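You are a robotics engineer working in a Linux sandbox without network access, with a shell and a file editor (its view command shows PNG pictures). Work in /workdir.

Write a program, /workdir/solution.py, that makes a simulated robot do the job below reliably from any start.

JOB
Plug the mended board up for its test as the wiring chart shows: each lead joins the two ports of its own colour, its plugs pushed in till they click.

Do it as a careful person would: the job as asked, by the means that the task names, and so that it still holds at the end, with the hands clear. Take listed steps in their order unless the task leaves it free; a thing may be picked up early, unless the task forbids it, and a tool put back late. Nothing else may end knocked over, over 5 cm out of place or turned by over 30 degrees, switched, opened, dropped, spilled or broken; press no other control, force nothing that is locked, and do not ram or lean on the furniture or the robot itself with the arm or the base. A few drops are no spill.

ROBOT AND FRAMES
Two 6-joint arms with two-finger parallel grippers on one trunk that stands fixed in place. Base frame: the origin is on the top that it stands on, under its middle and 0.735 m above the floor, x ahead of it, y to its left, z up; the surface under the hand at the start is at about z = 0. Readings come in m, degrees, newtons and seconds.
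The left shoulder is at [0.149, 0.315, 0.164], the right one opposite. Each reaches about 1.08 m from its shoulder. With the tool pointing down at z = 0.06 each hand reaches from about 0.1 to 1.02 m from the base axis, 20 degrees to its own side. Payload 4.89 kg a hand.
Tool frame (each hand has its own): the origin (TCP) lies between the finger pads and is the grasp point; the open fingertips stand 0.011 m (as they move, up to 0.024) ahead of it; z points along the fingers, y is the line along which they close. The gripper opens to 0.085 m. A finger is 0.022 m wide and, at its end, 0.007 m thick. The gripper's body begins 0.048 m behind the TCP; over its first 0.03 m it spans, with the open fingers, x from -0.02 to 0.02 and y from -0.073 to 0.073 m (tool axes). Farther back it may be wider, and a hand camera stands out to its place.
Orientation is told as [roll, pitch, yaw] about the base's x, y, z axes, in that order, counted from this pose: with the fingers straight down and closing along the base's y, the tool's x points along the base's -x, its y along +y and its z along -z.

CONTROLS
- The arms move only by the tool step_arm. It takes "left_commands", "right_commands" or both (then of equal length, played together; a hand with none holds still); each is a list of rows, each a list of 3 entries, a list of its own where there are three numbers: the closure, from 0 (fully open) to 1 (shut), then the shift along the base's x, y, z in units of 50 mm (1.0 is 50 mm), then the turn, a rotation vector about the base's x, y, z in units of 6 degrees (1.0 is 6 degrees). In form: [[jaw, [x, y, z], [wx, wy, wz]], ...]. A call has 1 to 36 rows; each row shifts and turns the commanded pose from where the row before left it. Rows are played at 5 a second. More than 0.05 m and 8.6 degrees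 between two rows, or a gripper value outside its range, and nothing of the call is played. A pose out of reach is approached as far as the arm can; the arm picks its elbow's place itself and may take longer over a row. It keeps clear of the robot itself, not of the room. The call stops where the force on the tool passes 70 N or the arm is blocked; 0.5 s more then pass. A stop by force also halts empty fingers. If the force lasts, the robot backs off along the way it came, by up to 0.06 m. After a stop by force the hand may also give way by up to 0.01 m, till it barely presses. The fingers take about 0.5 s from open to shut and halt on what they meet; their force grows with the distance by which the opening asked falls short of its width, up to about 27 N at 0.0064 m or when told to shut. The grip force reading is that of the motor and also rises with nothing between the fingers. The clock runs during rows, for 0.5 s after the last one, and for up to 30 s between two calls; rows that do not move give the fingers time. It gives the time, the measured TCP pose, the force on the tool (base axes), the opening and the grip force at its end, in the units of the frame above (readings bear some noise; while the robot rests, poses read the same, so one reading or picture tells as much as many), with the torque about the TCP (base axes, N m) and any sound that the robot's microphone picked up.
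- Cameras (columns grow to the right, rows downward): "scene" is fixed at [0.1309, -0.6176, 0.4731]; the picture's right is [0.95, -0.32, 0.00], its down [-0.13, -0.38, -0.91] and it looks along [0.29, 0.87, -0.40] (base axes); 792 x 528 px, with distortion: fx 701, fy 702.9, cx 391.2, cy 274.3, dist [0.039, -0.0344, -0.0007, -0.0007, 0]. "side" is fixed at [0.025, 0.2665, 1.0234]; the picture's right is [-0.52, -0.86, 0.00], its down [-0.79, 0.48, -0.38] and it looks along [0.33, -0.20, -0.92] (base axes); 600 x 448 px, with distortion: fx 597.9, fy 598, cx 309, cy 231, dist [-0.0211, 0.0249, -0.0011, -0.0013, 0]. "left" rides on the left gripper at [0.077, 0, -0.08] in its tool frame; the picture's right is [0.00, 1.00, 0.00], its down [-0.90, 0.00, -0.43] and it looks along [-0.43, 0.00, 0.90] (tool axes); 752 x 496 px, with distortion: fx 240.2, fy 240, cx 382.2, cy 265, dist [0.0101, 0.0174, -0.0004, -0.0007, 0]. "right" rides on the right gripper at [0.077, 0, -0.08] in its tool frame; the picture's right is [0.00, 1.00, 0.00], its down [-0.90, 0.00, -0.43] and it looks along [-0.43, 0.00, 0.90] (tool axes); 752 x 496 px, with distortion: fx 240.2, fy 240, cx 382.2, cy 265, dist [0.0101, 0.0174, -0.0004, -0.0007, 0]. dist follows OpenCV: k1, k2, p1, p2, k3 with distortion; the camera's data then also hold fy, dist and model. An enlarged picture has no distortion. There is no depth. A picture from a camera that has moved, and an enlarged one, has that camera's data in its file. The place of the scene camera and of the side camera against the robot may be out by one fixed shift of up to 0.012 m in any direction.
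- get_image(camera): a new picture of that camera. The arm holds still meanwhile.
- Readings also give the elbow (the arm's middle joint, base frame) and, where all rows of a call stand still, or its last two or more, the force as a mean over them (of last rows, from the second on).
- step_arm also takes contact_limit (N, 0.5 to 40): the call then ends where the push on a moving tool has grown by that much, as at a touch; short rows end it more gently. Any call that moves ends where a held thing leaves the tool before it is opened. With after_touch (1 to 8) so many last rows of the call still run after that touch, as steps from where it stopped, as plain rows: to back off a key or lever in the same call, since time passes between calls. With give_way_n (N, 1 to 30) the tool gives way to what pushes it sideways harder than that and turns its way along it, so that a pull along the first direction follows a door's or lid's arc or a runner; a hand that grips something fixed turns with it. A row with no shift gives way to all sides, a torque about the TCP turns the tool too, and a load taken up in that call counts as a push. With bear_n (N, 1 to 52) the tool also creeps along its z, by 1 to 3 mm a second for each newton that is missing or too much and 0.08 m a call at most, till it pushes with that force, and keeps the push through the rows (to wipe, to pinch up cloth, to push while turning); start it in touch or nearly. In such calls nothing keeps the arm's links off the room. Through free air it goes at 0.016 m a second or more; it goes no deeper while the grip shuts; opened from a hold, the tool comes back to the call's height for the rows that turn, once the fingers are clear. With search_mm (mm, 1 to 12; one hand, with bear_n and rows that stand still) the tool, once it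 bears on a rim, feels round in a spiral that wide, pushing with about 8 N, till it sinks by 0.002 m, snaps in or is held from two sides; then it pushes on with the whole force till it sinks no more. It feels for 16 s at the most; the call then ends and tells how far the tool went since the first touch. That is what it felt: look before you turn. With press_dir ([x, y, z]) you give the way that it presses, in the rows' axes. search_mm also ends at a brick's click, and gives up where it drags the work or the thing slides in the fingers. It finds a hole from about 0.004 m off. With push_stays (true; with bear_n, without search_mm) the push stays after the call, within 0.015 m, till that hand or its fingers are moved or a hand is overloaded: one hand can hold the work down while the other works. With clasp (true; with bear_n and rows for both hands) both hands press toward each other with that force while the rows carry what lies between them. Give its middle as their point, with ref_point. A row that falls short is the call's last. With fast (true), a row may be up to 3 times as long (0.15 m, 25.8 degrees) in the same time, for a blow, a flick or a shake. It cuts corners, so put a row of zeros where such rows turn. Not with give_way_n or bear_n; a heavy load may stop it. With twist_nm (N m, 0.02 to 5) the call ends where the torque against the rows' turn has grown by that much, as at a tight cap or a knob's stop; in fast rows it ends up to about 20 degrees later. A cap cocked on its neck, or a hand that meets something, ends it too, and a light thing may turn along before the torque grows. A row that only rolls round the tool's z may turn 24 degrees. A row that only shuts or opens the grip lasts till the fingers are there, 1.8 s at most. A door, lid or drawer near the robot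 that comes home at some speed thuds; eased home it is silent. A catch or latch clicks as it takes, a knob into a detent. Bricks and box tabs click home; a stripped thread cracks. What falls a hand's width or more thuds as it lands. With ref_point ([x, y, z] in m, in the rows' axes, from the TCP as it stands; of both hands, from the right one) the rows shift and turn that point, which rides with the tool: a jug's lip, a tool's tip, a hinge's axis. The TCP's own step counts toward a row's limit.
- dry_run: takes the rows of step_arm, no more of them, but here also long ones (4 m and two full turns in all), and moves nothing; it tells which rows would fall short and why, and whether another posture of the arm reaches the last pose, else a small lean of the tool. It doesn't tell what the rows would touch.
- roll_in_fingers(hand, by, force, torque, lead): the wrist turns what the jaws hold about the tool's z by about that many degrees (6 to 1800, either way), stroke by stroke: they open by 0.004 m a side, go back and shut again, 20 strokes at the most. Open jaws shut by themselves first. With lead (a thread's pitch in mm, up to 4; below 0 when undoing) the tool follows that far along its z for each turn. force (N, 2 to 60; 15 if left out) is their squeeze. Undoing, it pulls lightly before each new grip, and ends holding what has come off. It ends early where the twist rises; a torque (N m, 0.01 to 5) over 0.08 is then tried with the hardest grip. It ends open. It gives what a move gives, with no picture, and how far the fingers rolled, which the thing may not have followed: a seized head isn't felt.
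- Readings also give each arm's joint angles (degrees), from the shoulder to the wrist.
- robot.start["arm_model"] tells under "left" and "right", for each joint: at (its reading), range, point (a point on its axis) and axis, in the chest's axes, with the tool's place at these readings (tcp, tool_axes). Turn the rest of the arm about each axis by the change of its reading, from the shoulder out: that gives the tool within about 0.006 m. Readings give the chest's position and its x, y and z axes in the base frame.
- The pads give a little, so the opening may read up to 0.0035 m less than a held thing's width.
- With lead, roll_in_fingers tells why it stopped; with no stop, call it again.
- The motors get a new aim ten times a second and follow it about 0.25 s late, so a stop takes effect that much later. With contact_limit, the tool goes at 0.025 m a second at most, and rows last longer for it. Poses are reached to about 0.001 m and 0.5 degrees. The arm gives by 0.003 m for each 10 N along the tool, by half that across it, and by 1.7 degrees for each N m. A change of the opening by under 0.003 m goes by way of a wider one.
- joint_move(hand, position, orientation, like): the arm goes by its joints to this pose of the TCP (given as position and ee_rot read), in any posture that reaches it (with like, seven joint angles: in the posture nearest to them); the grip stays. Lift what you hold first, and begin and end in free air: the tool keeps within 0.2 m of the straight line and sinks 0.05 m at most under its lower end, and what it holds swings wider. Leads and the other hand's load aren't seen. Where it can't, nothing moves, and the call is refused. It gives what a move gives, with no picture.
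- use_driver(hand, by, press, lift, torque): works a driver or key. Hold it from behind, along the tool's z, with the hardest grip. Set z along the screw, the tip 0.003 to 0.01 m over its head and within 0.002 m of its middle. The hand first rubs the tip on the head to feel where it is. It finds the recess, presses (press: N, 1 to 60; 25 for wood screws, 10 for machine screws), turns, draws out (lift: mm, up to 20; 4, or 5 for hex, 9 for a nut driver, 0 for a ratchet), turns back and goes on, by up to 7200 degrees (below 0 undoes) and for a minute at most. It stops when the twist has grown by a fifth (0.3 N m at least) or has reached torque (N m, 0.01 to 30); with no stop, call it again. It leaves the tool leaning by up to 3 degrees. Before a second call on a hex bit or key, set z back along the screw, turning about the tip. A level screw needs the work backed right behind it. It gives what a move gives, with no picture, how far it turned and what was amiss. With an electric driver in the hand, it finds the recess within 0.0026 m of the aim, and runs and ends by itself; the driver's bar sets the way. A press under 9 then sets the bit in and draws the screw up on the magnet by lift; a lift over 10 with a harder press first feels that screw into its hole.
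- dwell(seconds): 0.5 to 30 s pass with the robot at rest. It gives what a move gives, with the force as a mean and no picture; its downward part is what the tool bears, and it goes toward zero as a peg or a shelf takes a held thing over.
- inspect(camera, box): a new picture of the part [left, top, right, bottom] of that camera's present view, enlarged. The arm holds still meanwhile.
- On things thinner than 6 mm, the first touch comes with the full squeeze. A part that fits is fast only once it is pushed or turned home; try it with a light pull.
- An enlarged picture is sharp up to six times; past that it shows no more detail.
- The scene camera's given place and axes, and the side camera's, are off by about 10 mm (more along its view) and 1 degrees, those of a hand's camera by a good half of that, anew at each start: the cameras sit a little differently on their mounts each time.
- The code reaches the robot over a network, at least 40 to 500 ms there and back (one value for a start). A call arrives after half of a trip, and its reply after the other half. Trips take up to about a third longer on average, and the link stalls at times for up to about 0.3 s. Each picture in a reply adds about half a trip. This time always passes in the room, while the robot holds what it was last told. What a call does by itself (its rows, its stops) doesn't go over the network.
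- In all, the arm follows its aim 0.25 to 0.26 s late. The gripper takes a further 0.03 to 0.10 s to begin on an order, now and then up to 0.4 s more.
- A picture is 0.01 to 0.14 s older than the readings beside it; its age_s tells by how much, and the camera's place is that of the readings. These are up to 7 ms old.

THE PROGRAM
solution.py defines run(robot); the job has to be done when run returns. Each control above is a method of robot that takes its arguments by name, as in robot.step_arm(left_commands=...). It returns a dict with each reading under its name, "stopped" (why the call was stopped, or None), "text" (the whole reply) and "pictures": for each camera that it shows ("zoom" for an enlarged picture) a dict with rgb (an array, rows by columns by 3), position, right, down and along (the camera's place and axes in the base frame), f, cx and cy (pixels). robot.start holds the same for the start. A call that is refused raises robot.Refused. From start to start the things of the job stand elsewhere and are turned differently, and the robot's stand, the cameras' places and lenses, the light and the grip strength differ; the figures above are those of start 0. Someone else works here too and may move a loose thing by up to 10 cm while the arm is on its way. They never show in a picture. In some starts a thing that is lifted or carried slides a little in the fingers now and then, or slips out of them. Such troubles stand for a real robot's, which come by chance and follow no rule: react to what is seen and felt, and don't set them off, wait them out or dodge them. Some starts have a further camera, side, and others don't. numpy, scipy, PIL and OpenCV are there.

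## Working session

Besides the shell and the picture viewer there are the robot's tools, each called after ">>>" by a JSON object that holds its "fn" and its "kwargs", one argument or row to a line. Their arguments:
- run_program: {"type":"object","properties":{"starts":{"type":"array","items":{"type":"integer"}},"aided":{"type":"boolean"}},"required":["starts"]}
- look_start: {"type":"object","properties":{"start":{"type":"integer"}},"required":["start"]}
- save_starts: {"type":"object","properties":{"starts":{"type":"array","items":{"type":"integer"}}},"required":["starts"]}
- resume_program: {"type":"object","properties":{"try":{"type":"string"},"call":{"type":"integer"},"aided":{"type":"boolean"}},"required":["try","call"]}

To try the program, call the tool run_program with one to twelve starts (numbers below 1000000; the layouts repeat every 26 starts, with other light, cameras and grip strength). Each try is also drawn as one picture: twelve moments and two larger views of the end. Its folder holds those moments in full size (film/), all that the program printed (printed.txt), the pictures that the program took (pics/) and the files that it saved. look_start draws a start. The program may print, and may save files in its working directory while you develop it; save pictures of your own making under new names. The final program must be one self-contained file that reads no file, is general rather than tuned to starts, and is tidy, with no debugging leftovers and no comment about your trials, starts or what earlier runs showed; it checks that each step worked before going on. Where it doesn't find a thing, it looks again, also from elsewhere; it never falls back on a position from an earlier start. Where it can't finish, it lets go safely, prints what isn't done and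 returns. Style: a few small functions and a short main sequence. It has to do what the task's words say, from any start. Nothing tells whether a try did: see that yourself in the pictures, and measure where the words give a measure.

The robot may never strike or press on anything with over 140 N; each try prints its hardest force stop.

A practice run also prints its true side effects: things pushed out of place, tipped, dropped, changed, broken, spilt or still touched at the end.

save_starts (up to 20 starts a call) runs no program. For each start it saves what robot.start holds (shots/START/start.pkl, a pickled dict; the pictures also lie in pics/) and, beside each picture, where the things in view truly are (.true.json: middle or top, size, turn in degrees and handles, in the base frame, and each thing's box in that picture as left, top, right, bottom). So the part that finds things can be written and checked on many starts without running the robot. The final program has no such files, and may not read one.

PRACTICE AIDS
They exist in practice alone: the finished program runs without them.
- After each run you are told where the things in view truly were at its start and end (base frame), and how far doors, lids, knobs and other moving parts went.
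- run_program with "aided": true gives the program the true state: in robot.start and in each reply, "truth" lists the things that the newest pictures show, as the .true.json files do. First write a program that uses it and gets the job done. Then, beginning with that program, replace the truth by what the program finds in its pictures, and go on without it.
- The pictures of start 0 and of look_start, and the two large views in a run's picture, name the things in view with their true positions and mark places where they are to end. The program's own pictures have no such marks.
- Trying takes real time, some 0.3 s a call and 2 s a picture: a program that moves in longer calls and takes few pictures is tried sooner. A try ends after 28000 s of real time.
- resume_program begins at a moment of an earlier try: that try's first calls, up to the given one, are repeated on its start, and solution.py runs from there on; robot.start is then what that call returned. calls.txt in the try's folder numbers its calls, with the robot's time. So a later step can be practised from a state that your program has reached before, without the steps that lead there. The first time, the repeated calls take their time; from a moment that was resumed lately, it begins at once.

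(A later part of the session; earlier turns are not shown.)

```bash
cd /workdir && cat dev/mk.sh && cat dev/p/a_vision.py
```

```text
#!/bin/sh
cd /workdir
cat dev/p/a_vision.py dev/p/b_work.py > dev/prog.py
if [ "$1" = final ]; then cp dev/prog.py solution.py; else cat dev/prog.py dev/p/z_hook.py > solution.py; fi
python3 -c "import sys; sys.path.insert(0,'.'); import solution" && wc -l dev/prog.py
"""Plugs four coloured leads into the test board, each between the two ports of its own colour.

The left arm does the work. Its camera first finds the ports and, from several sides, its own place on the hand.
Loose plugs are moved out of the way before a lead is laid over their place. Lengths are in m, angles in degrees.
"""
from collections import Counter, namedtuple
from itertools import combinations, product

import cv2
import numpy as np
from scipy.ndimage import gaussian_filter1d, map_coordinates, maximum_filter
from scipy.optimize import least_squares
from scipy.spatial.transform import Rotation

MM = 0.001
X, Y, Z = np.eye(3)
COLOURS = {"yellow": (49, 10, 0.56), "red": (1, 16, 0.38), "green": (136, 28, 0.27), "blue": (218, 22, 0.33)}

LABEL_Z, LABEL_BACK, LABEL_HALF = 0.044, 0.0100, (0.0061, 0.0130)
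SLOT_Z = 0.0325
PLUG_Z, PLUG_NOSE = 0.006, 0.011
LOOP_DEPTH, SLACK_REACH = 0.165, 0.25
TIP_WIDTH = {"yellow": 9.2, "red": 11.6, "green": 14.0, "blue": 7.0}
USUAL_HOLD = np.array([0.005, 0, -0.020])
FULL_OPENING, FINGER_HALF, FINGER_LENGTH = 0.085, 0.011, 0.0242
BASE_ROOM, TRUNK_ROOM, CARRY_Z = 0.275, 0.14, 0.076
NARROW_RELEASE, WIDE_RELEASE = 0.027, 0.046
MOST_TURNS = 14
PARK = np.array([0.35, -0.4, 0.36])

OVERVIEWS = [(0.36, 0.2, 0.25), (0.33, 0.15, 0.33), (0.40, 0.28, 0.30), (0.36, 0.2, 0.25)]
BOARD_VIEWS = [(0, 45, 0, 0), (0, 0, -22, 0), (-0.03, -45, 0, 0), (-0.05, 0, 0, 25), (0, 0, 20, 0), (0.05, 0, 0, -25),
               (0.15, 0, 0, 0), (-0.15, 0, 0, 0)]
LOOKOUTS = [(0.04, 0, 0.27), (0.07, -0.12, 0.22), (0.02, 0.12, 0.22), (0.12, -0.03, 0.25)]
ALONG_COST = {-5: 0, -2: 6, -10: 12, 4: 70, -16: 70}

Plug = namedtuple("Plug", "colour middle yaw score")
Grip = namedtuple("Grip", "along side height opening")
Hold = namedtuple("Hold", "offset flip lean")
Table = namedtuple("Table", "plugs corner maps")


def turn(yaw=0.0, pitch=0.0, roll=0.0):
    return Rotation.from_euler("xyz", [roll, pitch, yaw], degrees=True)


def grid(*ranges):
    return np.stack(np.meshgrid(*ranges, indexing="ij"), -1).reshape(-1, len(ranges)).astype(float)


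def apart(a, b):
    """Horizontal distance between points."""
    return np.linalg.norm(np.asarray(a)[..., :2] - np.asarray(b)[..., :2], axis=-1)


# ---------------------------------------------------------------- pictures

class View:
    """A picture of the hand camera. `mount` is the camera's shift and turn against its nominal place."""

    def __init__(self, picture, mount):
        self.picture, self.rgb = picture, picture["rgb"].astype(np.float32)
        self.set_mount(mount)

    def set_mount(self, mount):
        p = self.picture
        axes = Rotation.from_matrix(np.array([p["right"], p["down"], p["along"]]).T)
        self.origin = p["position"] + axes.apply(mount[:3])
        self.axes = (axes * Rotation.from_rotvec(mount[3:])).as_matrix()
        return self

    def project(self, points):
        p = self.picture
        local = (np.asarray(points) - self.origin) @ self.axes
        x, y = np.moveaxis(local[..., :2] / np.maximum(local[..., 2:], MM), -1, 0)
        k1, k2, p1, p2, k3 = p.get("dist", np.zeros(5))
        r = np.minimum(x * x + y * y, 6.0)
        gain = 1 + r * (k1 + r * (k2 + r * k3))
        x, y = x * gain + 2 * p1 * x * y + p2 * (r + 2 * x * x), y * gain + 2 * p2 * x * y + p1 * (r + 2 * y * y)
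        return np.stack([p["cx"] + p["f"] * x, p["cy"] + p.get("fy", p["f"]) * y], -1)

    def sample(self, image, points):
        return sample(image, self.project(points)[..., ::-1])

    def from_above(self, corner, size, z):
        """The level plane at height z as a picture of one pixel a millimetre; rows run along x, columns along y."""
        points = grid(corner[0] + np.arange(size[0]) * MM, corner[1] + np.arange(size[1]) * MM, [z])
        pixels = self.project(points).reshape(*size, 2).astype(np.float32)
        return cv2.remap(self.rgb, pixels, None, cv2.INTER_LINEAR)


def sample(image, places):
    return map_coordinates(image, np.moveaxis(places, -1, 0), order=1)


def colour_mask(rgb, colour):
    middle, spread, least = COLOURS[colour]
    hue, saturation, value = cv2.split(cv2.cvtColor(rgb, cv2.COLOR_RGB2HSV))
    return ((abs((hue - middle + 180) % 360 - 180) < spread) & (saturation > least) & (value > 25)).astype(np.float32)


def box_mean(image, rows, columns):
    """Mean of the image over a range of row and column offsets from each pixel."""
    n = max(map(abs, rows + columns))
    kernel = np.zeros((2 * n + 1, 2 * n + 1), np.float32)
    kernel[n + rows[0]:n + rows[1] + 1, n + columns[0]:n + columns[1] + 1] = 1
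    return cv2.filter2D(image, -1, kernel / kernel.sum())


def steepest_rise(view, image, points, way, reach):
    """How far along `way` from the points the image rises most steeply, and its rise there per 0.1 mm."""
    shifts = np.arange(-reach, reach + 1e-9, 0.1 * MM)
    rise = gaussian_filter1d(view.sample(image, points + shifts[:, None, None] * way).mean(1), 3, order=1, mode="nearest")
    return shifts[rise.argmax()], rise.max()


# ---------------------------------------------------------------- finding the ports

def find_labels(view, corner=(0.2, -0.45), size=(480, 1250)):
    """White port labels as (colour, middle), the clearest first."""
    top = view.from_above(corner, size, LABEL_Z)
    white = top.min(2) / max(np.percentile(view.rgb.min(2), 60), 1)
    label = box_mean(white, (-6, 6), (-13, 13))
    around = [box_mean(white, *box) for box in
              (((-6, 6), (15, 18)), ((-6, 6), (-18, -15)), ((-11, -8), (-13, 13)), ((8, 10), (-13, 13)))]
    contrast = (label - np.mean(around, 0)) * (label > 1.1 * np.max(around, 0)) * (np.min(around, 0) > 0.01)
    peaks = np.argwhere((contrast == maximum_filter(contrast, 21)) & (contrast > 0.3))
    front = box_mean(top, (-12, -8), (-11, 11))
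    masks = {colour: colour_mask(front, colour) for colour in COLOURS}
    return [(colour, np.r_[corner + at * MM, LABEL_Z]) for at in sorted(peaks, key=lambda at: -contrast[tuple(at)])
            for colour in COLOURS if masks[colour][tuple(at)]]


def find_label_row(view):
    """The labels of all ports, two of each colour in one row, from right to left; None if they aren't all seen."""
    labels = find_labels(view)
    for (_, a), (_, b) in combinations(labels, 2):
        row = [(colour, p) for colour, p in labels if abs(np.cross(b - a, p - a)[2]) < 4 * MM * apart(a, b)]
        row = [label for colour in COLOURS for label in [label for label in row if label[0] == colour][:2]]
        if len(row) == 2 * len(COLOURS):
            return sorted(row, key=lambda label: label[1][1])
    return None


def label_middle(view, guess):
    """The exact middle of a label from its four edges, or None where it isn't seen well."""
    white, middle = view.rgb.min(2), guess.copy()
    for axis, other, half, length in ((X, Y, *LABEL_HALF), (Y, X, *LABEL_HALF[::-1])):
        line = middle + np.linspace(-0.8, 0.8, 21)[:, None] * length * other
        (near, rise), (far, fall) = (steepest_rise(view, white, line - half * way, way, 2 * MM) for way in (axis, -axis))
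        if min(rise, fall) < 1 or abs(near + far) > 1.5 * MM:
            return None
        middle += (near - far) / 2 * axis
    return middle


def fit_mount(sightings, mount, labels):
    """Camera mount and label places that best explain the sightings (view, label index, pixel), and the misses."""
    def unpack(q):
        return q[:6], np.c_[q[6:].reshape(-1, 2), labels[:, 2]]

    def misses(q):
        new_mount, places = unpack(q)
        for view in {view for view, _, _ in sightings}:
            view.set_mount(new_mount)
        return np.r_[np.ravel([view.project(places[i]) - pixel for view, i, pixel in sightings]),
                     10 * (places - labels).ravel()]

    fit = least_squares(misses, np.r_[mount, labels[:, :2].ravel()], loss="soft_l1", f_scale=0.3, x_scale=MM)
    return *unpack(fit.x), abs(misses(fit.x)[:2 * len(sightings)])


def calibrate(views, row):
    """Camera mount and label places from views of the board; None if the views don't agree."""
    colours, labels = [colour for colour, _ in row], np.array([place for _, place in row])
    corner, size = labels.min(0)[:2] - 0.06, (np.ptp(labels, axis=0)[:2] / MM + 120).astype(int)
    sightings = [(view, i, view.project(seen)) for view in views for colour, seen in find_labels(view, corner, size)
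                 for i, place in enumerate(labels)
                 if colour == colours[i] and apart(seen, place) < 0.03 and apart(seen, view.origin) < view.origin[2]]
    if len(sightings) < 16:
        return None
    mount, _, _ = fit_mount(sightings, np.zeros(6), labels)
    row = find_label_row(views[0].set_mount(mount))
    if row is None:
        return None
    labels = np.array([place for _, place in row])
    for _ in range(2):
        sightings = [(view, i, view.project(seen)) for view in views for i, place in enumerate(labels)
                     if (seen := label_middle(view.set_mount(mount), place)) is not None]
        if len(sightings) < 20:
            return None
        mount, labels, misses = fit_mount(sightings, mount, labels)
    return (mount, labels) if np.median(misses) < 0.4 else None


# ---------------------------------------------------------------- finding the plugs

# A plug's plan in mm, along it (toward the tip) and across it, from its middle.
PLUG_INSIDE = grid(np.linspace(-11, 9.5, 6), np.linspace(-7.5, 7.5, 4))
PLUG_OUTSIDE = np.r_[grid(np.linspace(-10.5, 9, 6), [-11, 11]), grid([-14.5, 13], np.linspace(-7, 7, 4))]
PLUG_TIP, PLUG_BOOT = grid([13.5, 15, 16.5], [-2, 0, 2]), grid([-17.5, -16.5, -15.5], [-1, 0, 1])
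PLUG_CABLE = grid([-26, -24, -22], [-1, 0, 1])


def laid_out(points, poses):
    """Points of a plug's plan for each of the poses (row, column, yaw)."""
    turned = np.exp(1j * np.radians(poses[:, 2:])) * (points[:, 0] + 1j * points[:, 1])
    return poses[:, None, :2] + np.stack([turned.real, turned.imag], -1)


def find_plugs(view, colours, corner, size, z=PLUG_Z):
    """Plugs lying at height z: a coloured body with a bright tip before it and a dark boot behind it."""
    top, found = view.from_above(corner, size, z), []
    light = top.min(2) / max(np.median(top.min(2)[top.min(2) > 0]) if top.any() else 1, 1)
    for colour in colours:
        mask = colour_mask(top, colour)
        mask *= 1 - cv2.dilate(cv2.erode(mask, np.ones((38, 38))), np.ones((70, 70)))
        soft = cv2.GaussianBlur(mask, None, 1.5)

        def score(poses):
            inside, outside, cable, tip, boot = (sample(image, laid_out(points, poses)).mean(1) for image, points in (
                (soft, PLUG_INSIDE), (soft, PLUG_OUTSIDE), (soft, PLUG_CABLE), (light, PLUG_TIP), (light, PLUG_BOOT)))
            return inside - 0.6 * outside + 0.15 * cable + 0.4 * np.clip(tip - boot, -1, 1)

        cores = 2 * np.argwhere(box_mean(mask, (-5, 5), (-5, 5))[::2, ::2] > 0.6)
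        poses = np.array([[*core, yaw] for core in cores for yaw in range(-180, 180, 12)], float).reshape(-1, 3)
        scores = score(poses)
        while len(poses) and scores.max() > 0.7:
            best = poses[scores.argmax()]
            for scale in (1, 0.5, 0.25):
                near = best + scale * grid(range(-2, 3), range(-2, 3), range(-8, 9, 2))
                best = near[score(near).argmax()]
            found.append(Plug(colour, np.r_[corner + best[:2] * MM, z], (best[2] + 180) % 360 - 180, score(best[None])[0]))
            scores[apart(poses, best) < 16] = 0
    return sorted(found, key=lambda plug: -plug.score)


def held_pose(view, colour, position, rotation):
    """Middle (tool axes, from the TCP) and nose-down pitch of the held plug, and how many of its edges bear that out."""
    tint, light = (cv2.GaussianBlur(image / max(np.percentile(image[100:400, 270:480], 97), 20), None, 2)
                   for image in (colour_mask(view.rgb, colour) * np.ptp(view.rgb, axis=2), view.rgb.min(2)))
    edges = [(tint, (-19.1, 0, 2), -X), (tint, (-12.5, 0, 2.9), Z), (tint, (10.5, 0, 5.8), -X), (light, (19.3, 0, 1.9), -X)]
    for side in (-1, 1):
        edges += [(tint, (-12.3, 6 * side, -5.7), Z), (tint, (9, 8.95 * side, 4.5), -side * Y),
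                  (light, (17.5, TIP_WIDTH[colour] / 2 * side, 2), -side * Y)]

    def placed(poses, point):
        """A point of the plug (mm) in the base frame, for poses (x, y, z in mm, pitch) against the tool."""
        pitch = Rotation.from_rotvec(poses[..., 3:] * Y, degrees=True)
        return position + rotation.apply(poses[..., :3] + pitch.apply(point)) * MM

    sight = rotation.inv().apply(position - view.origin) + USUAL_HOLD
    sight /= np.linalg.norm(sight)
    poses = np.r_[USUAL_HOLD / MM, 0] + grid(np.arange(-13, 13, 0.7), range(-12, 13, 4), range(-45, 46, 3)) @ [
        [*np.cross(sight, Y), 0], [sight[0], 0, sight[2], 0], [0, 0, 0, 1]]
    match = sum(side * np.minimum(view.sample(image, placed(poses, point + side * 1.2 * inward)), 0.6)
                for image, point, inward in edges for side in (1, -1))
    pose = poses[match.argmax()]
    for reach in (2.0 * MM, 1.2 * MM):
        seen = []
        for image, point, inward in edges:
            at, way = placed(pose, point), rotation.apply(inward)
            shift, rise = steepest_rise(view, image, at[None], way, reach)
            if rise > 0.01:
                seen.append((point, 0 if inward[1] else 1, view.project(at + shift * way)))
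        fit = least_squares(lambda q: [(view.project(placed(q, point)) - pixel)[axis] for point, axis, pixel in seen]
                            + list((q - np.r_[USUAL_HOLD / MM, 0]) * [0.2, 0.2, 0.2, 0.05]), pose, loss="soft_l1")
        pose = fit.x
    return pose[:3] * MM, pose[3], np.sum(abs(fit.fun[:len(seen)]) < 3)
```

```bash
cd /workdir && cat dev/p/b_work.py && cat dev/p/z_hook.py && cat dev/sum.py
```

```text
def plug_stands_out(view, port):
    """How far the rear of the plug in this port stands out from where it is when home; None if no plug is seen."""
    tint = colour_mask(view.rgb, port.colour) * np.ptp(view.rgb, axis=2)
    tint = cv2.GaussianBlur(tint / max(np.percentile(tint, 99), 20), None, 2)
    corners = port.seat + turn(port.yaw).apply(grid([-11.5], [-7, -6, 6, 7], [-5.8])) * MM
    shift, rise = steepest_rise(view, tint, corners - 3 * MM * port.inward, port.inward, 7 * MM)
    body = view.sample(tint, port.seat + turn(port.yaw).apply(grid([-10, -7, -4], [-6, 0, 6], [6])) * MM)
    return None if np.median(body) < 0.3 else 3 * MM - shift if rise > 0.01 else 0.0


# ---------------------------------------------------------------- the arm

class Arm:
    """One arm. Its angles are the tool's yaw, pitch and roll; `aim` is the pose last commanded."""

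    def __init__(self, robot, hand):
        self.robot, self.hand = robot, hand
        self.base = np.array(robot.start["arm_model"][hand]["point"][0])
        self.jaw, self.mount, self.wide, self.heard_pop = 0.0, np.zeros(6), None, False
        self.read(robot.start)

    def read(self, reply):
        self.text, self.width = reply["text"], reply[f"{self.hand}_gripper_width"]
        self.position = np.array(reply[f"{self.hand}_position"])
        self.angles = np.array(reply[f"{self.hand}_ee_rot"])[::-1]
        self.aim = self.position, self.angles

    def play(self, rows, **options):
        reply = self.robot.step_arm(**{f"{self.hand}_commands": rows}, **options)
        self.read(reply)
        self.heard_pop |= "pop" in self.text
        return not reply["stopped"] and "out of reach" not in self.text

    def off_base(self, points, least=BASE_ROOM):
        """The points, pushed outward where they are too near the arm's own base."""
        outward = (points - self.base) * (X + Y)
        return points + outward * np.maximum(least / apart(points, self.base) - 1, 0)[..., None]

    def rows_to(self, position, angles, step):
        start, old = self.aim
        count = 2 + int(max(np.linalg.norm(position - start) / step, np.linalg.norm(angles - old) / 7))
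        least = np.linspace(*np.minimum(apart([start, position], self.base), BASE_ROOM), count)
        points = self.off_base(np.linspace(start, position, count), least)
        turns = Rotation.from_euler("xyz", np.linspace(old, angles, count)[:, ::-1], degrees=True)
        spins = (turns[1:] * turns[:-1].inv()).as_rotvec(degrees=True)
        return [[self.jaw, list(shift / 0.05), list(spin / 6)] for shift, spin in zip(np.diff(points, axis=0), spins)]

    def still(self, count):
        return [[self.jaw, [0, 0, 0], [0, 0, 0]]] * count

    def move(self, position, angles=None, step=0.035, rest=0, **options):
        """Moves the tool to a pose; tells whether it got there."""
        goal = np.array(position, float), np.array(self.aim[1] if angles is None else angles, float)
        rows = self.rows_to(*goal, step) + self.still(rest)
        arrived = all(self.play(rows[first:first + 36], **options) for first in range(0, len(rows), 36))
        if arrived and np.linalg.norm(self.position - goal[0]) < 8 * MM:
            self.aim = goal
        return self.aim is goal

    def lift(self, height):
        return self.move(self.aim[0] + max(height - self.aim[0][2], 0) * Z, step=0.02)

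    def open_to(self, width):
        self.jaw = 1 - width / FULL_OPENING
        return self.move(*self.aim, rest=2)

    def reaches(self, position, angles):
        rows = self.rows_to(position, np.array(angles, float), 0.1)
        return "every row is in reach" in self.robot.dry_run(**{f"{self.hand}_commands": rows})["text"]

    def holds_plug(self):
        return self.jaw == 1 and "left the tool" not in self.text and 0.0165 < self.width < 0.0198

    def look(self):
        view = View(self.robot.get_image(camera=self.hand)["pictures"][self.hand], self.mount)
        self.wide = view, self.position, turn(*self.angles)
        return view

    def look_at(self, point, zoom):
        """An enlarged picture round a point; the last wide picture tells where in the view that lies."""
        view, position, rotation = self.wide
        pixel = view.project(position + (rotation * turn(*self.angles).inv()).apply(point - self.position))
        size = np.array(view.rgb.shape[1::-1])
        half = size / zoom / 2
        middle = np.clip(pixel, half, size - half)
        box = np.r_[middle - half, middle + half].round().astype(int).tolist()
        return View(self.robot.inspect(camera=self.hand, box=box)["pictures"]["zoom"], self.mount)


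# ---------------------------------------------------------------- the board and the table before it

class Port:
    """`seat` is where the middle of a plug is when it is home."""

    def __init__(self, colour, label, yaw):
        self.colour, self.yaw, self.inward, self.plugged = colour, yaw, turn(yaw).apply(X), False
        self.seat = np.r_[label[:2], SLOT_Z] - (LABEL_BACK + PLUG_NOSE) * self.inward


class Board:
    """The row of ports, the inner ones first. A place is its depth before the ports and its side from their middle."""

    def __init__(self, colours, labels):
        along = labels[-1] - labels[0]
        self.yaw = np.degrees(np.arctan2(-along[0], along[1]))
        self.origin = labels.mean(0) * (X + Y) - turn(self.yaw).apply(LABEL_BACK * X)
        self.ports = sorted((Port(colour, label, self.yaw) for colour, label in zip(colours, labels)),
                            key=lambda port: apart(port.seat, self.origin))

    def point(self, depth, side, z):
        return self.origin + turn(self.yaw).apply([-depth, side, z])

    def place(self, points):
        return (turn(-self.yaw).apply(points - self.origin)[..., :2] * [-1, 1]).T

    def free_ports(self, colour):
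        return [port for port in self.ports if port.colour == colour and not port.plugged]

    def before(self, ports, points, reach, margin):
        """Whether the points lie in the strip of the table before these ports."""
        (depth, side), sides = self.place(points), [self.place(port.seat)[1] for port in ports]
        return (depth < reach + margin) & (min(sides) - margin < side) & (side < max(sides) + margin)

    def under_lead(self, colour, points, margin):
        return self.before([port for port in self.ports if port.colour == colour], points, LOOP_DEPTH, margin)


def find_board(arm):
    """Finds the ports, and from views of them on all sides the camera's true mount; None if that fails."""
    for overview in OVERVIEWS:
        arm.move(overview, (0, 0, 0), rest=2)
        views = [arm.look()]
        row = find_label_row(views[0])
        if row is None:
            continue
        middle = np.mean([place for _, place in row], 0) - LABEL_BACK * X
        for side, *angles in BOARD_VIEWS:
            arm.move(middle + side * Y + turn(*angles).apply([0.005, 0, 0.11]), angles, rest=2)
            views.append(arm.look())
        if found := calibrate(views, row):
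            arm.mount, labels = found
            return Board([colour for colour, _ in row], labels)
    return None


def survey(arm, board, first):
    """The loose plugs and a map of each colour on the table. Looks from further places while a plug is missing."""
    corner = np.array([0.0, board.origin[1] - 0.45])
    size, seen, maps = (int(board.origin[0] / MM), 900), [], None
    for lookout in np.roll(LOOKOUTS, -first, axis=0):
        arm.move(arm.off_base(board.point(*lookout)), (0, 10, 0), rest=2)
        view, plugs = arm.look(), []
        maps = maps or colour_maps(view, corner, (size[0] - 10, size[1]))
        seen += find_plugs(view, [colour for colour in COLOURS if board.free_ports(colour)], corner, (size[0] + 20, size[1]))
        for plug in sorted(seen, key=lambda plug: -plug.score):
            same = [other for other in plugs if other.colour == plug.colour]
            if (board.place(plug.middle)[0] > 0.011 and len(same) < len(board.free_ports(plug.colour))
                    and all(apart(plug.middle, other.middle) > 0.016 for other in same)):
                plugs.append(plug)
        if sum(plug.score > 0.9 for plug in plugs) == sum(not port.plugged for port in board.ports):
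            break
    return Table(plugs, corner, maps)


def colour_maps(view, corner, size):
    top = view.from_above(corner, size, 4 * MM)
    return {colour: colour_mask(top, colour) for colour in COLOURS}


# ---------------------------------------------------------------- what to do next

def earlier(colour):
    return list(COLOURS)[:list(COLOURS).index(colour)]


def partners(table, plug):
    return [other for other in table.plugs if other.colour == plug.colour and other is not plug]


def tangled(table, plug):
    """Whether the plug's lead touches another lead or crosses itself."""
    own = [plug] + partners(table, plug)
    _, parts = cv2.connectedComponents(cv2.dilate(np.max(list(table.maps.values()), 0).astype(np.uint8), np.ones((4, 4))))
    numbers = map_coordinates(parts, np.array([(end.middle[:2] - table.corner) / MM for end in own]).T, order=0)
    touched = np.isin(parts, numbers[numbers > 0])
    tails = [end.middle - np.linspace(0, 0.09, 19)[:, None] * turn(end.yaw).apply(X) for end in own]
    return (any(table.maps[colour][touched].sum() > 120 for colour in COLOURS if colour != plug.colour)
            or any(apart(tails[0][:, None], tail).min() < 0.015 for tail in tails[1:]))


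def best_spot(arm, board, table, colour, cost):
    """The place for a plug that is in easy reach, out of the other leads' way, and the best by `cost`."""
    spots = np.array([board.point(*place, PLUG_Z) for place in grid(np.arange(4, 28) / 100, np.arange(-30, 31) / 100)])
    others = cv2.GaussianBlur(np.max([table.maps[other] for other in COLOURS if other != colour], 0), None, 16)
    bad = [apart(spots, arm.base) < BASE_ROOM + 0.015, apart(spots, np.zeros(2)) < TRUNK_ROOM]
    bad += [apart(spots, plug.middle) < 0.05 for plug in table.plugs if plug.colour != colour]
    bad += [board.under_lead(other, spots, 0.05) for other in COLOURS
            if other in earlier(colour) or other != colour and len(board.free_ports(other)) < 2]
    for port in board.ports:
        if port.colour == colour:
            bad += [apart(spots, port.seat) > SLACK_REACH] * 3 if port.plugged else [board.before([port], spots, 0.07, 0.05)]
    return spots[np.argmin(np.sum(bad, 0) + cost(spots, lambda at: sample(others, (at[:, :2] - table.corner) / MM)))]


def parking_spot(arm, board, table, plug):
    """A place near by with room behind it for the lead, on the plug's own side of its partner, which follows half way."""
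    def cost(spots, crowding):
        total = apart(spots, plug.middle) + sum(crowding(spots - back * X) for back in (0, 0.05, 0.1))
        total += sum(crowding((spots + plug.middle) / 2 - back * X) for back in (0, 0.08)) / 2
        for partner in partners(table, plug):
            gap = np.sign(plug.middle - partner.middle)[1] * ((spots + plug.middle) / 2 - partner.middle)[:, 1]
            total += (gap < 0.03) + np.maximum(0.07 - gap, 0)
        return total

    return best_spot(arm, board, table, plug.colour, cost)


def landing_spot(arm, board, table, colour, goal):
    """A place for the free plug of a hoisted lead, with a clear strip from there to the held plug's goal."""
    def cost(spots, crowding):
        return (4 * np.maximum(abs(apart(spots, goal) - 0.23) - 0.02, 0) + 2 * np.maximum((spots - goal)[:, 0], 0)
                - 0.3 * abs(spots - goal)[:, 1] + 2 * crowding(spots)
                + sum(crowding(spots + share * (goal - spots)) for share in (0.15, 0.3, 0.5, 0.7)))

    return best_spot(arm, board, table, colour, cost)


def next_step(arm, board, table, turns, misses):
    """The plug to take next with its port, or with None if it is only to be moved aside; None if nothing can be done."""
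    in_way = [plug for plug in table.plugs if turns[plug.colour] < MOST_TURNS / 2 and any(
        board.free_ports(colour) and board.under_lead(colour, plug.middle, 0.033) for colour in earlier(plug.colour))]
    if in_way:
        plug, port = max(in_way, key=lambda plug: (len(earlier(plug.colour)), board.place(plug.middle)[0])), None
    else:
        todo = [plug for plug in table.plugs if turns[plug.colour] < MOST_TURNS]
        if not todo:
            return None
        port = board.free_ports(min(todo, key=lambda plug: len(earlier(plug.colour))).colour)[0]
        plug = min((plug for plug in todo if plug.colour == port.colour), key=lambda plug: apart(plug.middle, port.seat))
        for partner in partners(table, plug):
            awkward = board.before([port], partner.middle, 0.07, 0.035) or apart(partner.middle, arm.base) < BASE_ROOM
            if awkward and turns[plug.colour] < MOST_TURNS / 2 and not tangled(table, plug):
                plug, port = partner, None
    own = [plug] + partners(table, plug)
    return own[misses // 2 % len(own)], port


# ---------------------------------------------------------------- handling a plug

def choose_grip(view, board, plug, failed):
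    """The grip whose fingers come down clearest of the board, other plugs and leads, and unlike those that failed."""
    corner = plug.middle[:2] - 0.05
    things = np.max(list(colour_maps(view, corner, (100, 100)).values()), 0)
    thick = cv2.morphologyEx(things, cv2.MORPH_OPEN, np.ones((8, 8)))

    def cost(grip):
        plan = grid(grip.along + np.arange(-12, 13), grip.side + np.arange(-grip.opening / 2 - 15, grip.opening / 2 + 16))
        plan = plan[abs(plan[:, 1]) > 11.5]
        places = laid_out(plan, np.array([[50, 50, plug.yaw]]))[0]
        low = abs(plan[:, 1] - grip.side) < grip.opening / 2 + 8
        on_board = board.place(np.c_[corner + places * MM, 0 * low])[0] < MM
        return (ALONG_COST[grip.along] + 2 * abs(grip.side) + 34 - grip.opening + 8 * grip.height
                + sample(things, places[low]).sum() * (0.2 if grip.height else 1)
                + 2 * sample(thick, places).sum() + 5 * on_board.sum()
                + 60 * sum((grip.along == other.along) + (grip.height == other.height) for other in failed))

    return min((Grip(*grip) for grip in product(ALONG_COST, (0, -3, 3), (0, 4), (34, 27))), key=cost)


def choose_pose(arm, plug, grip):
    """The tool's pose for a grip: upright if the arm reaches that, else leaning, turned round or a little askew."""
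    for skew, flip, lean in product((0, 25, -25), (0, -np.copysign(180, plug.yaw)), (0, 25, -25)):
        angles = np.array([plug.yaw + flip + skew, lean, 0])
        pads = plug.middle + turn(plug.yaw).apply([grip.along, grip.side, grip.height - 4.7]) * MM
        edge = np.sign(lean) * FINGER_HALF * X
        position = pads + turn(angles[0]).apply(edge / 2) + turn(*angles).apply(FINGER_LENGTH * Z - edge)
        if abs(angles[0]) < 140 and arm.reaches(position, angles) and arm.reaches(position + 0.05 * Z, angles):
            return position, angles, flip
    return None


def grasp(arm, plug, grip):
    """Comes down round a plug and shuts the fingers on it; gives the hold, or None with the hand empty and clear."""
    pose = choose_pose(arm, plug, grip)
    if pose is None:
        return None
    position, angles, flip = pose
    arm.jaw = 1 - grip.opening * MM / FULL_OPENING
    if arm.move(position + 0.045 * Z, angles) and not arm.move(position, step=0.01, contact_limit=8):
        arm.move(arm.position + MM * Z)
    if np.linalg.norm(arm.position - position) < 0.014:
        arm.open_to(0)
        if arm.holds_plug():
            offset = turn(*arm.angles).inv().apply(plug.middle - arm.position) * (X + Z)
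            return Hold(np.maximum(offset, [-1, 0, -FINGER_LENGTH]), flip, angles[1])
        if 0.010 < arm.width < 0.0135:
            tip_over(arm)
    let_go(arm, grip.opening * MM)
    return None


def let_go(arm, opening):
    arm.open_to(opening)
    arm.lift(arm.position[2] + 0.05)


def tip_over(arm):
    """Leans a plug that lay on its narrow side so far that it falls flat when it is let go."""
    arm.lift(CARRY_Z)
    angles = arm.aim[1] + [0, 0, 42]
    position = arm.aim[0] * (X + Y) + 0.022 * Z + turn(*angles).apply(0.018 * Z)
    arm.move(position + 0.04 * Z, angles)
    arm.move(position, step=0.01, contact_limit=5)


def take(arm, board, plug, failed):
    """Looks at a loose plug from near by and picks it up; gives the hold, or None with the hand empty."""
    arm.move(arm.off_base(plug.middle + [0.06, 0, 0.104]), (0, 0, 0), rest=2)
    view = arm.look_at(plug.middle, 3)
    seen = [other for other in find_plugs(view, [plug.colour], plug.middle[:2] - 0.06, (120, 120))
            if apart(other.middle, plug.middle) < 0.02]
    if not seen:
        return None
    failed.append(choose_grip(view, board, seen[0], failed))
    hold = grasp(arm, seen[0], failed[-1])
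    if hold and not (arm.lift(CARRY_Z) and arm.holds_plug()):
        return let_go(arm, WIDE_RELEASE)
    return hold


def carry(arm, hold, middle, yaw, step=0.02, **options):
    """Brings the held plug, level, to a place; tells whether it got there and is still held."""
    angles = np.clip(yaw + hold.flip, -100, 100), hold.lean, 0
    position = middle - turn(*angles).apply(hold.offset)
    return arm.holds_plug() and arm.move(position, angles, step, **options) and arm.holds_plug()


def hoist(arm, hold, landing, goal):
    """Lifts the whole lead clear of all others and trails it down again, its free plug first, at `landing`."""
    way = (goal - landing) * (X + Y)
    yaw = np.degrees(np.arctan2(way[1], way[0]))
    arm.move(arm.off_base(arm.aim[0] * (X + Y) - turn(arm.aim[1][0] - hold.flip).apply(0.03 * X)) + 0.39 * Z, step=0.02)
    return all(carry(arm, hold, arm.off_base(landing + share * way) + height * Z, yaw, rest=rest)
               for share, height, rest in ((0.15, 0.36, 6), (0.2, 0.29, 0), (0.75, 0.19, 0), (1, 0.05, 0)))


def lay_down(arm, hold, spot, yaw=0):
    """Lays the held plug down at the spot, or as near to it as the hand gets."""
    arm.lift(CARRY_Z)
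    carry(arm, hold._replace(lean=np.clip(hold.lean, -15, 30)), spot + 0.05 * Z, yaw)
    if arm.holds_plug():
        below = turn(*arm.angles).apply(hold.offset)[2]
        arm.move(arm.aim[0] * (X + Y) + (PLUG_Z + MM - below) * Z, step=0.01, contact_limit=5)
    let_go(arm, WIDE_RELEASE)


def fits_port(hold):
    """Whether a plug that is held so can be pushed home without the fingers meeting the port."""
    edge = turn(0, hold.lean).apply(np.array([[FINGER_HALF, 0, -FINGER_LENGTH], [FINGER_HALF, 0, -0.006]]) - hold.offset)
    return hold.flip == 0 and -20 < hold.lean < 32 and -0.003 < edge[:, 0].max() < PLUG_NOSE - MM


def measure_hold(arm, colour):
    """The hold as the camera sees it, with the lean that leaves the plug a little nose-up; None if it isn't made out."""
    rotation = turn(*arm.angles)
    view = arm.look_at(arm.position + rotation.apply([0.004, 0, -0.018]), 4)
    offset, pitch, edges = held_pose(view, colour, arm.position, rotation)
    return Hold(offset, 0, -pitch - 2) if edges >= 6 else None


def plug_in(arm, hold, port):
    """Lines the held plug up with the port and feels it in till it clicks. Gives the hold if it didn't go in."""
    for _ in range(3):
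        if not carry(arm, hold, port.seat - 0.02 * port.inward, port.yaw, rest=1):
            break
        measured = measure_hold(arm, port.colour)
        hold = measured or hold
        if not (measured and fits_port(hold) and carry(arm, hold, port.seat - 0.0115 * port.inward, port.yaw, rest=1)):
            break
        arm.play(arm.still(3), bear_n=16, search_mm=5, press_dir=list(port.inward))
        short = (port.seat - arm.position - turn(*arm.angles).apply(hold.offset)) @ port.inward
        if "snap" in arm.text and short < 2.5 * MM:
            port.plugged = True
            return let_go(arm, NARROW_RELEASE)
    else:
        carry(arm, hold, port.seat - 0.02 * port.inward, port.yaw)
    return hold


# ---------------------------------------------------------------- the job

def deliver(arm, board, table, plug, hold, port, hoisted):
    """Puts the held plug into its port, or aside if it has none or doesn't go in."""
    port = port if fits_port(hold) else None
    spot = parking_spot(arm, board, table, plug)
    goal = port.seat * (X + Y) - 0.04 * port.inward + PLUG_Z * Z if port else spot
    if hoisted:
        hoist(arm, hold, landing_spot(arm, board, table, plug.colour, goal), goal)
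    if port and carry(arm, hold, goal + 0.05 * Z, port.yaw):
        hold = plug_in(arm, hold, port)
    if hold:
        lay_down(arm, hold, spot, arm.aim[1][0] - hold.flip if hoisted and not port else 0)


def check_ports(arm, board):
    """Looks at each port from above, notes whether it is plugged, and seats anew a plug that stands out."""
    arm.heard_pop = False
    for port in sorted(board.ports, key=lambda port: port.seat[1]):
        arm.move(port.seat + 0.04 * port.inward + 0.085 * Z, (port.yaw, 0, 0), rest=2)
        out = plug_stands_out(arm.look_at(port.seat, 4), port)
        port.plugged = out is not None and out < 2 * MM
        if out is not None and not port.plugged:
            hold = grasp(arm, Plug(port.colour, port.seat - out * port.inward, port.yaw, 1), Grip(-5, 0, 0, 27))
            if hold and (hold := plug_in(arm, hold, port)):
                lay_down(arm, hold, port.seat * (X + Y) - 0.07 * port.inward + PLUG_Z * Z)


def plug_up(arm, board, turns):
    """Plugs in one plug after another, moving aside those that lie in the way, till a plug is heard to come out."""
    failed, misses = [], 0
    while not arm.heard_pop and not all(port.plugged for port in board.ports):
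        table = survey(arm, board, misses)
        step = next_step(arm, board, table, turns, misses)
        if step is None:
            return
        plug, port = step
        turns[plug.colour] += 1
        hold = take(arm, board, plug, failed)
        if hold:
            hoisted = len(board.free_ports(plug.colour)) == 2 and (misses >= 2 or tangled(table, plug))
            deliver(arm, board, table, plug, hold, port, hoisted)
        failed, misses = ([], 0) if hold else (failed, misses + 1)


def run(robot):
    arm, other = Arm(robot, "left"), Arm(robot, "right")
    other.lift(PARK[2])
    other.move(PARK)
    board, turns = find_board(arm), Counter()
    if board is None:
        print("Not done: the ports weren't found, so no lead is plugged in.")
        return
    for _ in range(6):
        plug_up(arm, board, turns)
        check_ports(arm, board)
        if all(port.plugged for port in board.ports):
            break
    arm.move(board.point(*LOOKOUTS[0]), (0, 0, 0))
    undone = [colour for colour in COLOURS if board.free_ports(colour)]
    print(f"Not done: not plugged in at both ends: {', '.join(undone)}." if undone else "All four leads are plugged in.")


# ================= development hook (not part of the final program)
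import pickle, time as _time, traceback
np.set_printoptions(suppress=True, linewidth=200, precision=4)
SHOTS, STATE = [], {"truth": None, "t": 0}
def log(*a): print(*a, file=open('log.txt', 'a'))
def _tp(colour=None):
    return [(t['name'][0], t['centre'], t['yaw'] + 90, t['tilt']) for t in STATE['truth'] or [] if t['name'].endswith(' plug') and (colour is None or t['name'].startswith(colour))]
def _near(colour, p):
    c = _tp(colour)
    return min(c, key=lambda t: np.linalg.norm(np.array(t[1]) - p)) if c else None
class _Robot:
    def __init__(s, r): s.r = r; s.start = r.start; s.Refused = r.Refused; s.n = 0
    def __getattr__(s, k):
        f = getattr(s.r, k)
        def g(**kw):
            o = f(**kw)
            if k in ('get_image', 'inspect'):
                STATE['truth'] = o.get('truth'); STATE['pic'] = list(o['pictures'].values())[0]
            if k == 'step_arm':
                h = 'left' if 'left_commands' in kw else 'right'; STATE['t'] = o['time_s']
                ex = [l[:110] for l in o['text'].split('\n') if not l.startswith(('left_', 'right_', 'chest', 'time_s', 'truth')) and 'joints allow' not in l]
                log('    mv', o['time_s'], h[0], len(kw[h + '_commands']), np.array(o[h + '_position']), o[h + '_ee_rot'][::-1], o[h + '_gripper_width'], o[h + '_contact_force'], *ex)
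            return o
        return g
def _wrap(name, show):
    f = globals()[name]
    def g(*a, **k):
        t = _time.process_time(); o = f(*a, **k); log(f"{name} t={STATE['t']}", show(o, *a), f"[{_time.process_time() - t:.1f}s]"); return o
    globals()[name] = g
def _shot(f):
    def g(arm, *a):
        v = f(arm, *a); import sys
        p = dict(v.picture); p['rgb'] = cv2.imencode('.png', p['rgb'])[1]
        p.update(tag=sys._getframe(1).f_code.co_name, truth=STATE['truth'], tcp=arm.position, rot=turn(*arm.angles).as_matrix(), width=arm.width, mount=arm.mount, t=STATE['t'], cam='left')
        SHOTS.append(p); log(f"  shot {len(SHOTS) - 1} {p['tag']}"); return v
    return g
Arm.look, Arm.look_at = _shot(Arm.look), _shot(Arm.look_at)
def _p(p): return f"{p.colour[0]}({p.middle[0]:.3f},{p.middle[1]:.3f},{p.yaw:.0f}|{p.score:.2f})"
def _board(o, *a):
    if o: STATE['board'] = o; return f"{o.origin} {o.yaw:.2f} mount {a[0].mount}"
_wrap('find_board', _board)
_wrap('survey', lambda o, *a: ' '.join(map(_p, o.plugs)))
_wrap('next_step', lambda o, *a: o and f"{_p(o[0])} -> {o[1] and o[1].seat}")
_wrap('choose_grip', lambda o, v, b, p, f: f"{_p(p)} {tuple(o)} true {_near(p.colour, p.middle)}")
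_wrap('choose_pose', lambda o, *a: o)
_wrap('take', lambda o, *a: o)
_wrap('parking_spot', lambda o, *a: o)
_wrap('hoist', lambda o, a, h, l, g: f'{o} {l} {g}')
_wrap('tip_over', lambda o, *a: o)
_wrap('held_pose', lambda o, v, c, p, r: f"{(o[0] * 1000).round(1)} {o[1]:.1f} n={o[2]} true {(t := _near(c, p)) and ((r.inv().apply(t[1] - p) * 1000).round(1), t[2:])}")
_wrap('plug_in', lambda o, a, h, p: f"{'OK' if p.plugged else 'FAILED'} {o}")
_wrap('plug_stands_out', lambda o, v, p: f"{p.colour} {o and round(o * 1000, 1)} seat {p.seat} true {_near(p.colour, p.seat)}")
_run = run
def run(robot):
    try: _run(_Robot(robot))
    except Exception: log(traceback.format_exc()); print(traceback.format_exc()[-600:])
    b = STATE.get('board')
    pickle.dump(SHOTS, open('shots.pkl', 'wb'))
    if b: pickle.dump([(p.colour, p.seat, p.yaw) for p in b.ports], open('ports.pkl', 'wb'))
import sys,re,glob
for d in sorted(sum([glob.glob(f'runs/{a}*') for a in sys.argv[1:]],[]),key=lambda d:(d[:8],int(d.split('start')[1]))):
    try: L=open(d+'/log.txt').read().split('\n')
    except Exception: print(d,'no log'); continue
    o='';
    for l in L:
        if l.startswith('next_step'):
            m=re.search(r't=(\S+) (\w)\(.*-> (\w+|\[)',l)
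            o+=' '+(m[2].upper() if m[3]=='[' else m[2]) if m else ' NONE'
        if l.startswith('choose_grip'):
            g=eval(re.search(r'\) (\(.*?\)) true',l)[1])
            if g[0]!=-5 or g[2] or g[3]!=34: o+=f"({g[0]},{g[2]},{g[3]})"
        if l.startswith('choose_pose'):
            if ' None' in l: o+='[nopose]'
            else:
                a=[float(x) for x in re.findall(r'array\(\[(.*?)\]',l)[1].split(',')]
                if a[1]: o+=f'[lean{a[1]:.0f}]'
                if '180.0)' in l: o+='[flip]'
        if l.startswith('take') and 'None' in l: o+='!miss@'+re.search(r't=(\d+)',l)[1]
        if l.startswith('hoist'): o+='^' if 'True' in l else '^!'
        if l.startswith('tip_over'): o+='!tip'
        if l.startswith('held_pose'):
            n=int(re.search(r'n=(\d+)',l)[1]); p=float(re.search(r'\] (\S+) n=',l)[1])
            o+='.' if n>=8 and abs(p)<6 else f'<n{n},p{p:.0f}>'
        if l.startswith('plug_in') and 'FAILED' in l: o+='!fail@'+re.search(r't=(\d+)',l)[1]
        if l.startswith('plug_stands_out'):
            v=l.split()[3]; o+=' '+v if v=='None' or abs(float(v))>.8 else '+'
        if 'left the tool' in l: o+='!DROP'
        if 'out of reach' in l: o+='!reach'
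        if 'pop' in l: o+='!pop'
        if 'thud' in l: o+='!thud'
        if l.startswith('    mv') and 'stopped' in l and 'snap' not in l and 'left the tool' not in l: o+='!stop' if 'first touch' not in l else '!nosnap'
        if 'Traceback' in l: o+=' CRASH'
    print(d[5:],o)
```

```bash
cd /workdir && dev/mk.sh && ls runs | tail -20
```

```text
721 dev/prog.py
012_start6
012_start7
012_start8
012_start9
013_start1
014_start1
015_start0
015_start11
015_start14
015_start16
015_start19
015_start20
015_start23
015_start24
015_start25
015_start4
016_start14
016_start30
016_start4
016_start40
```

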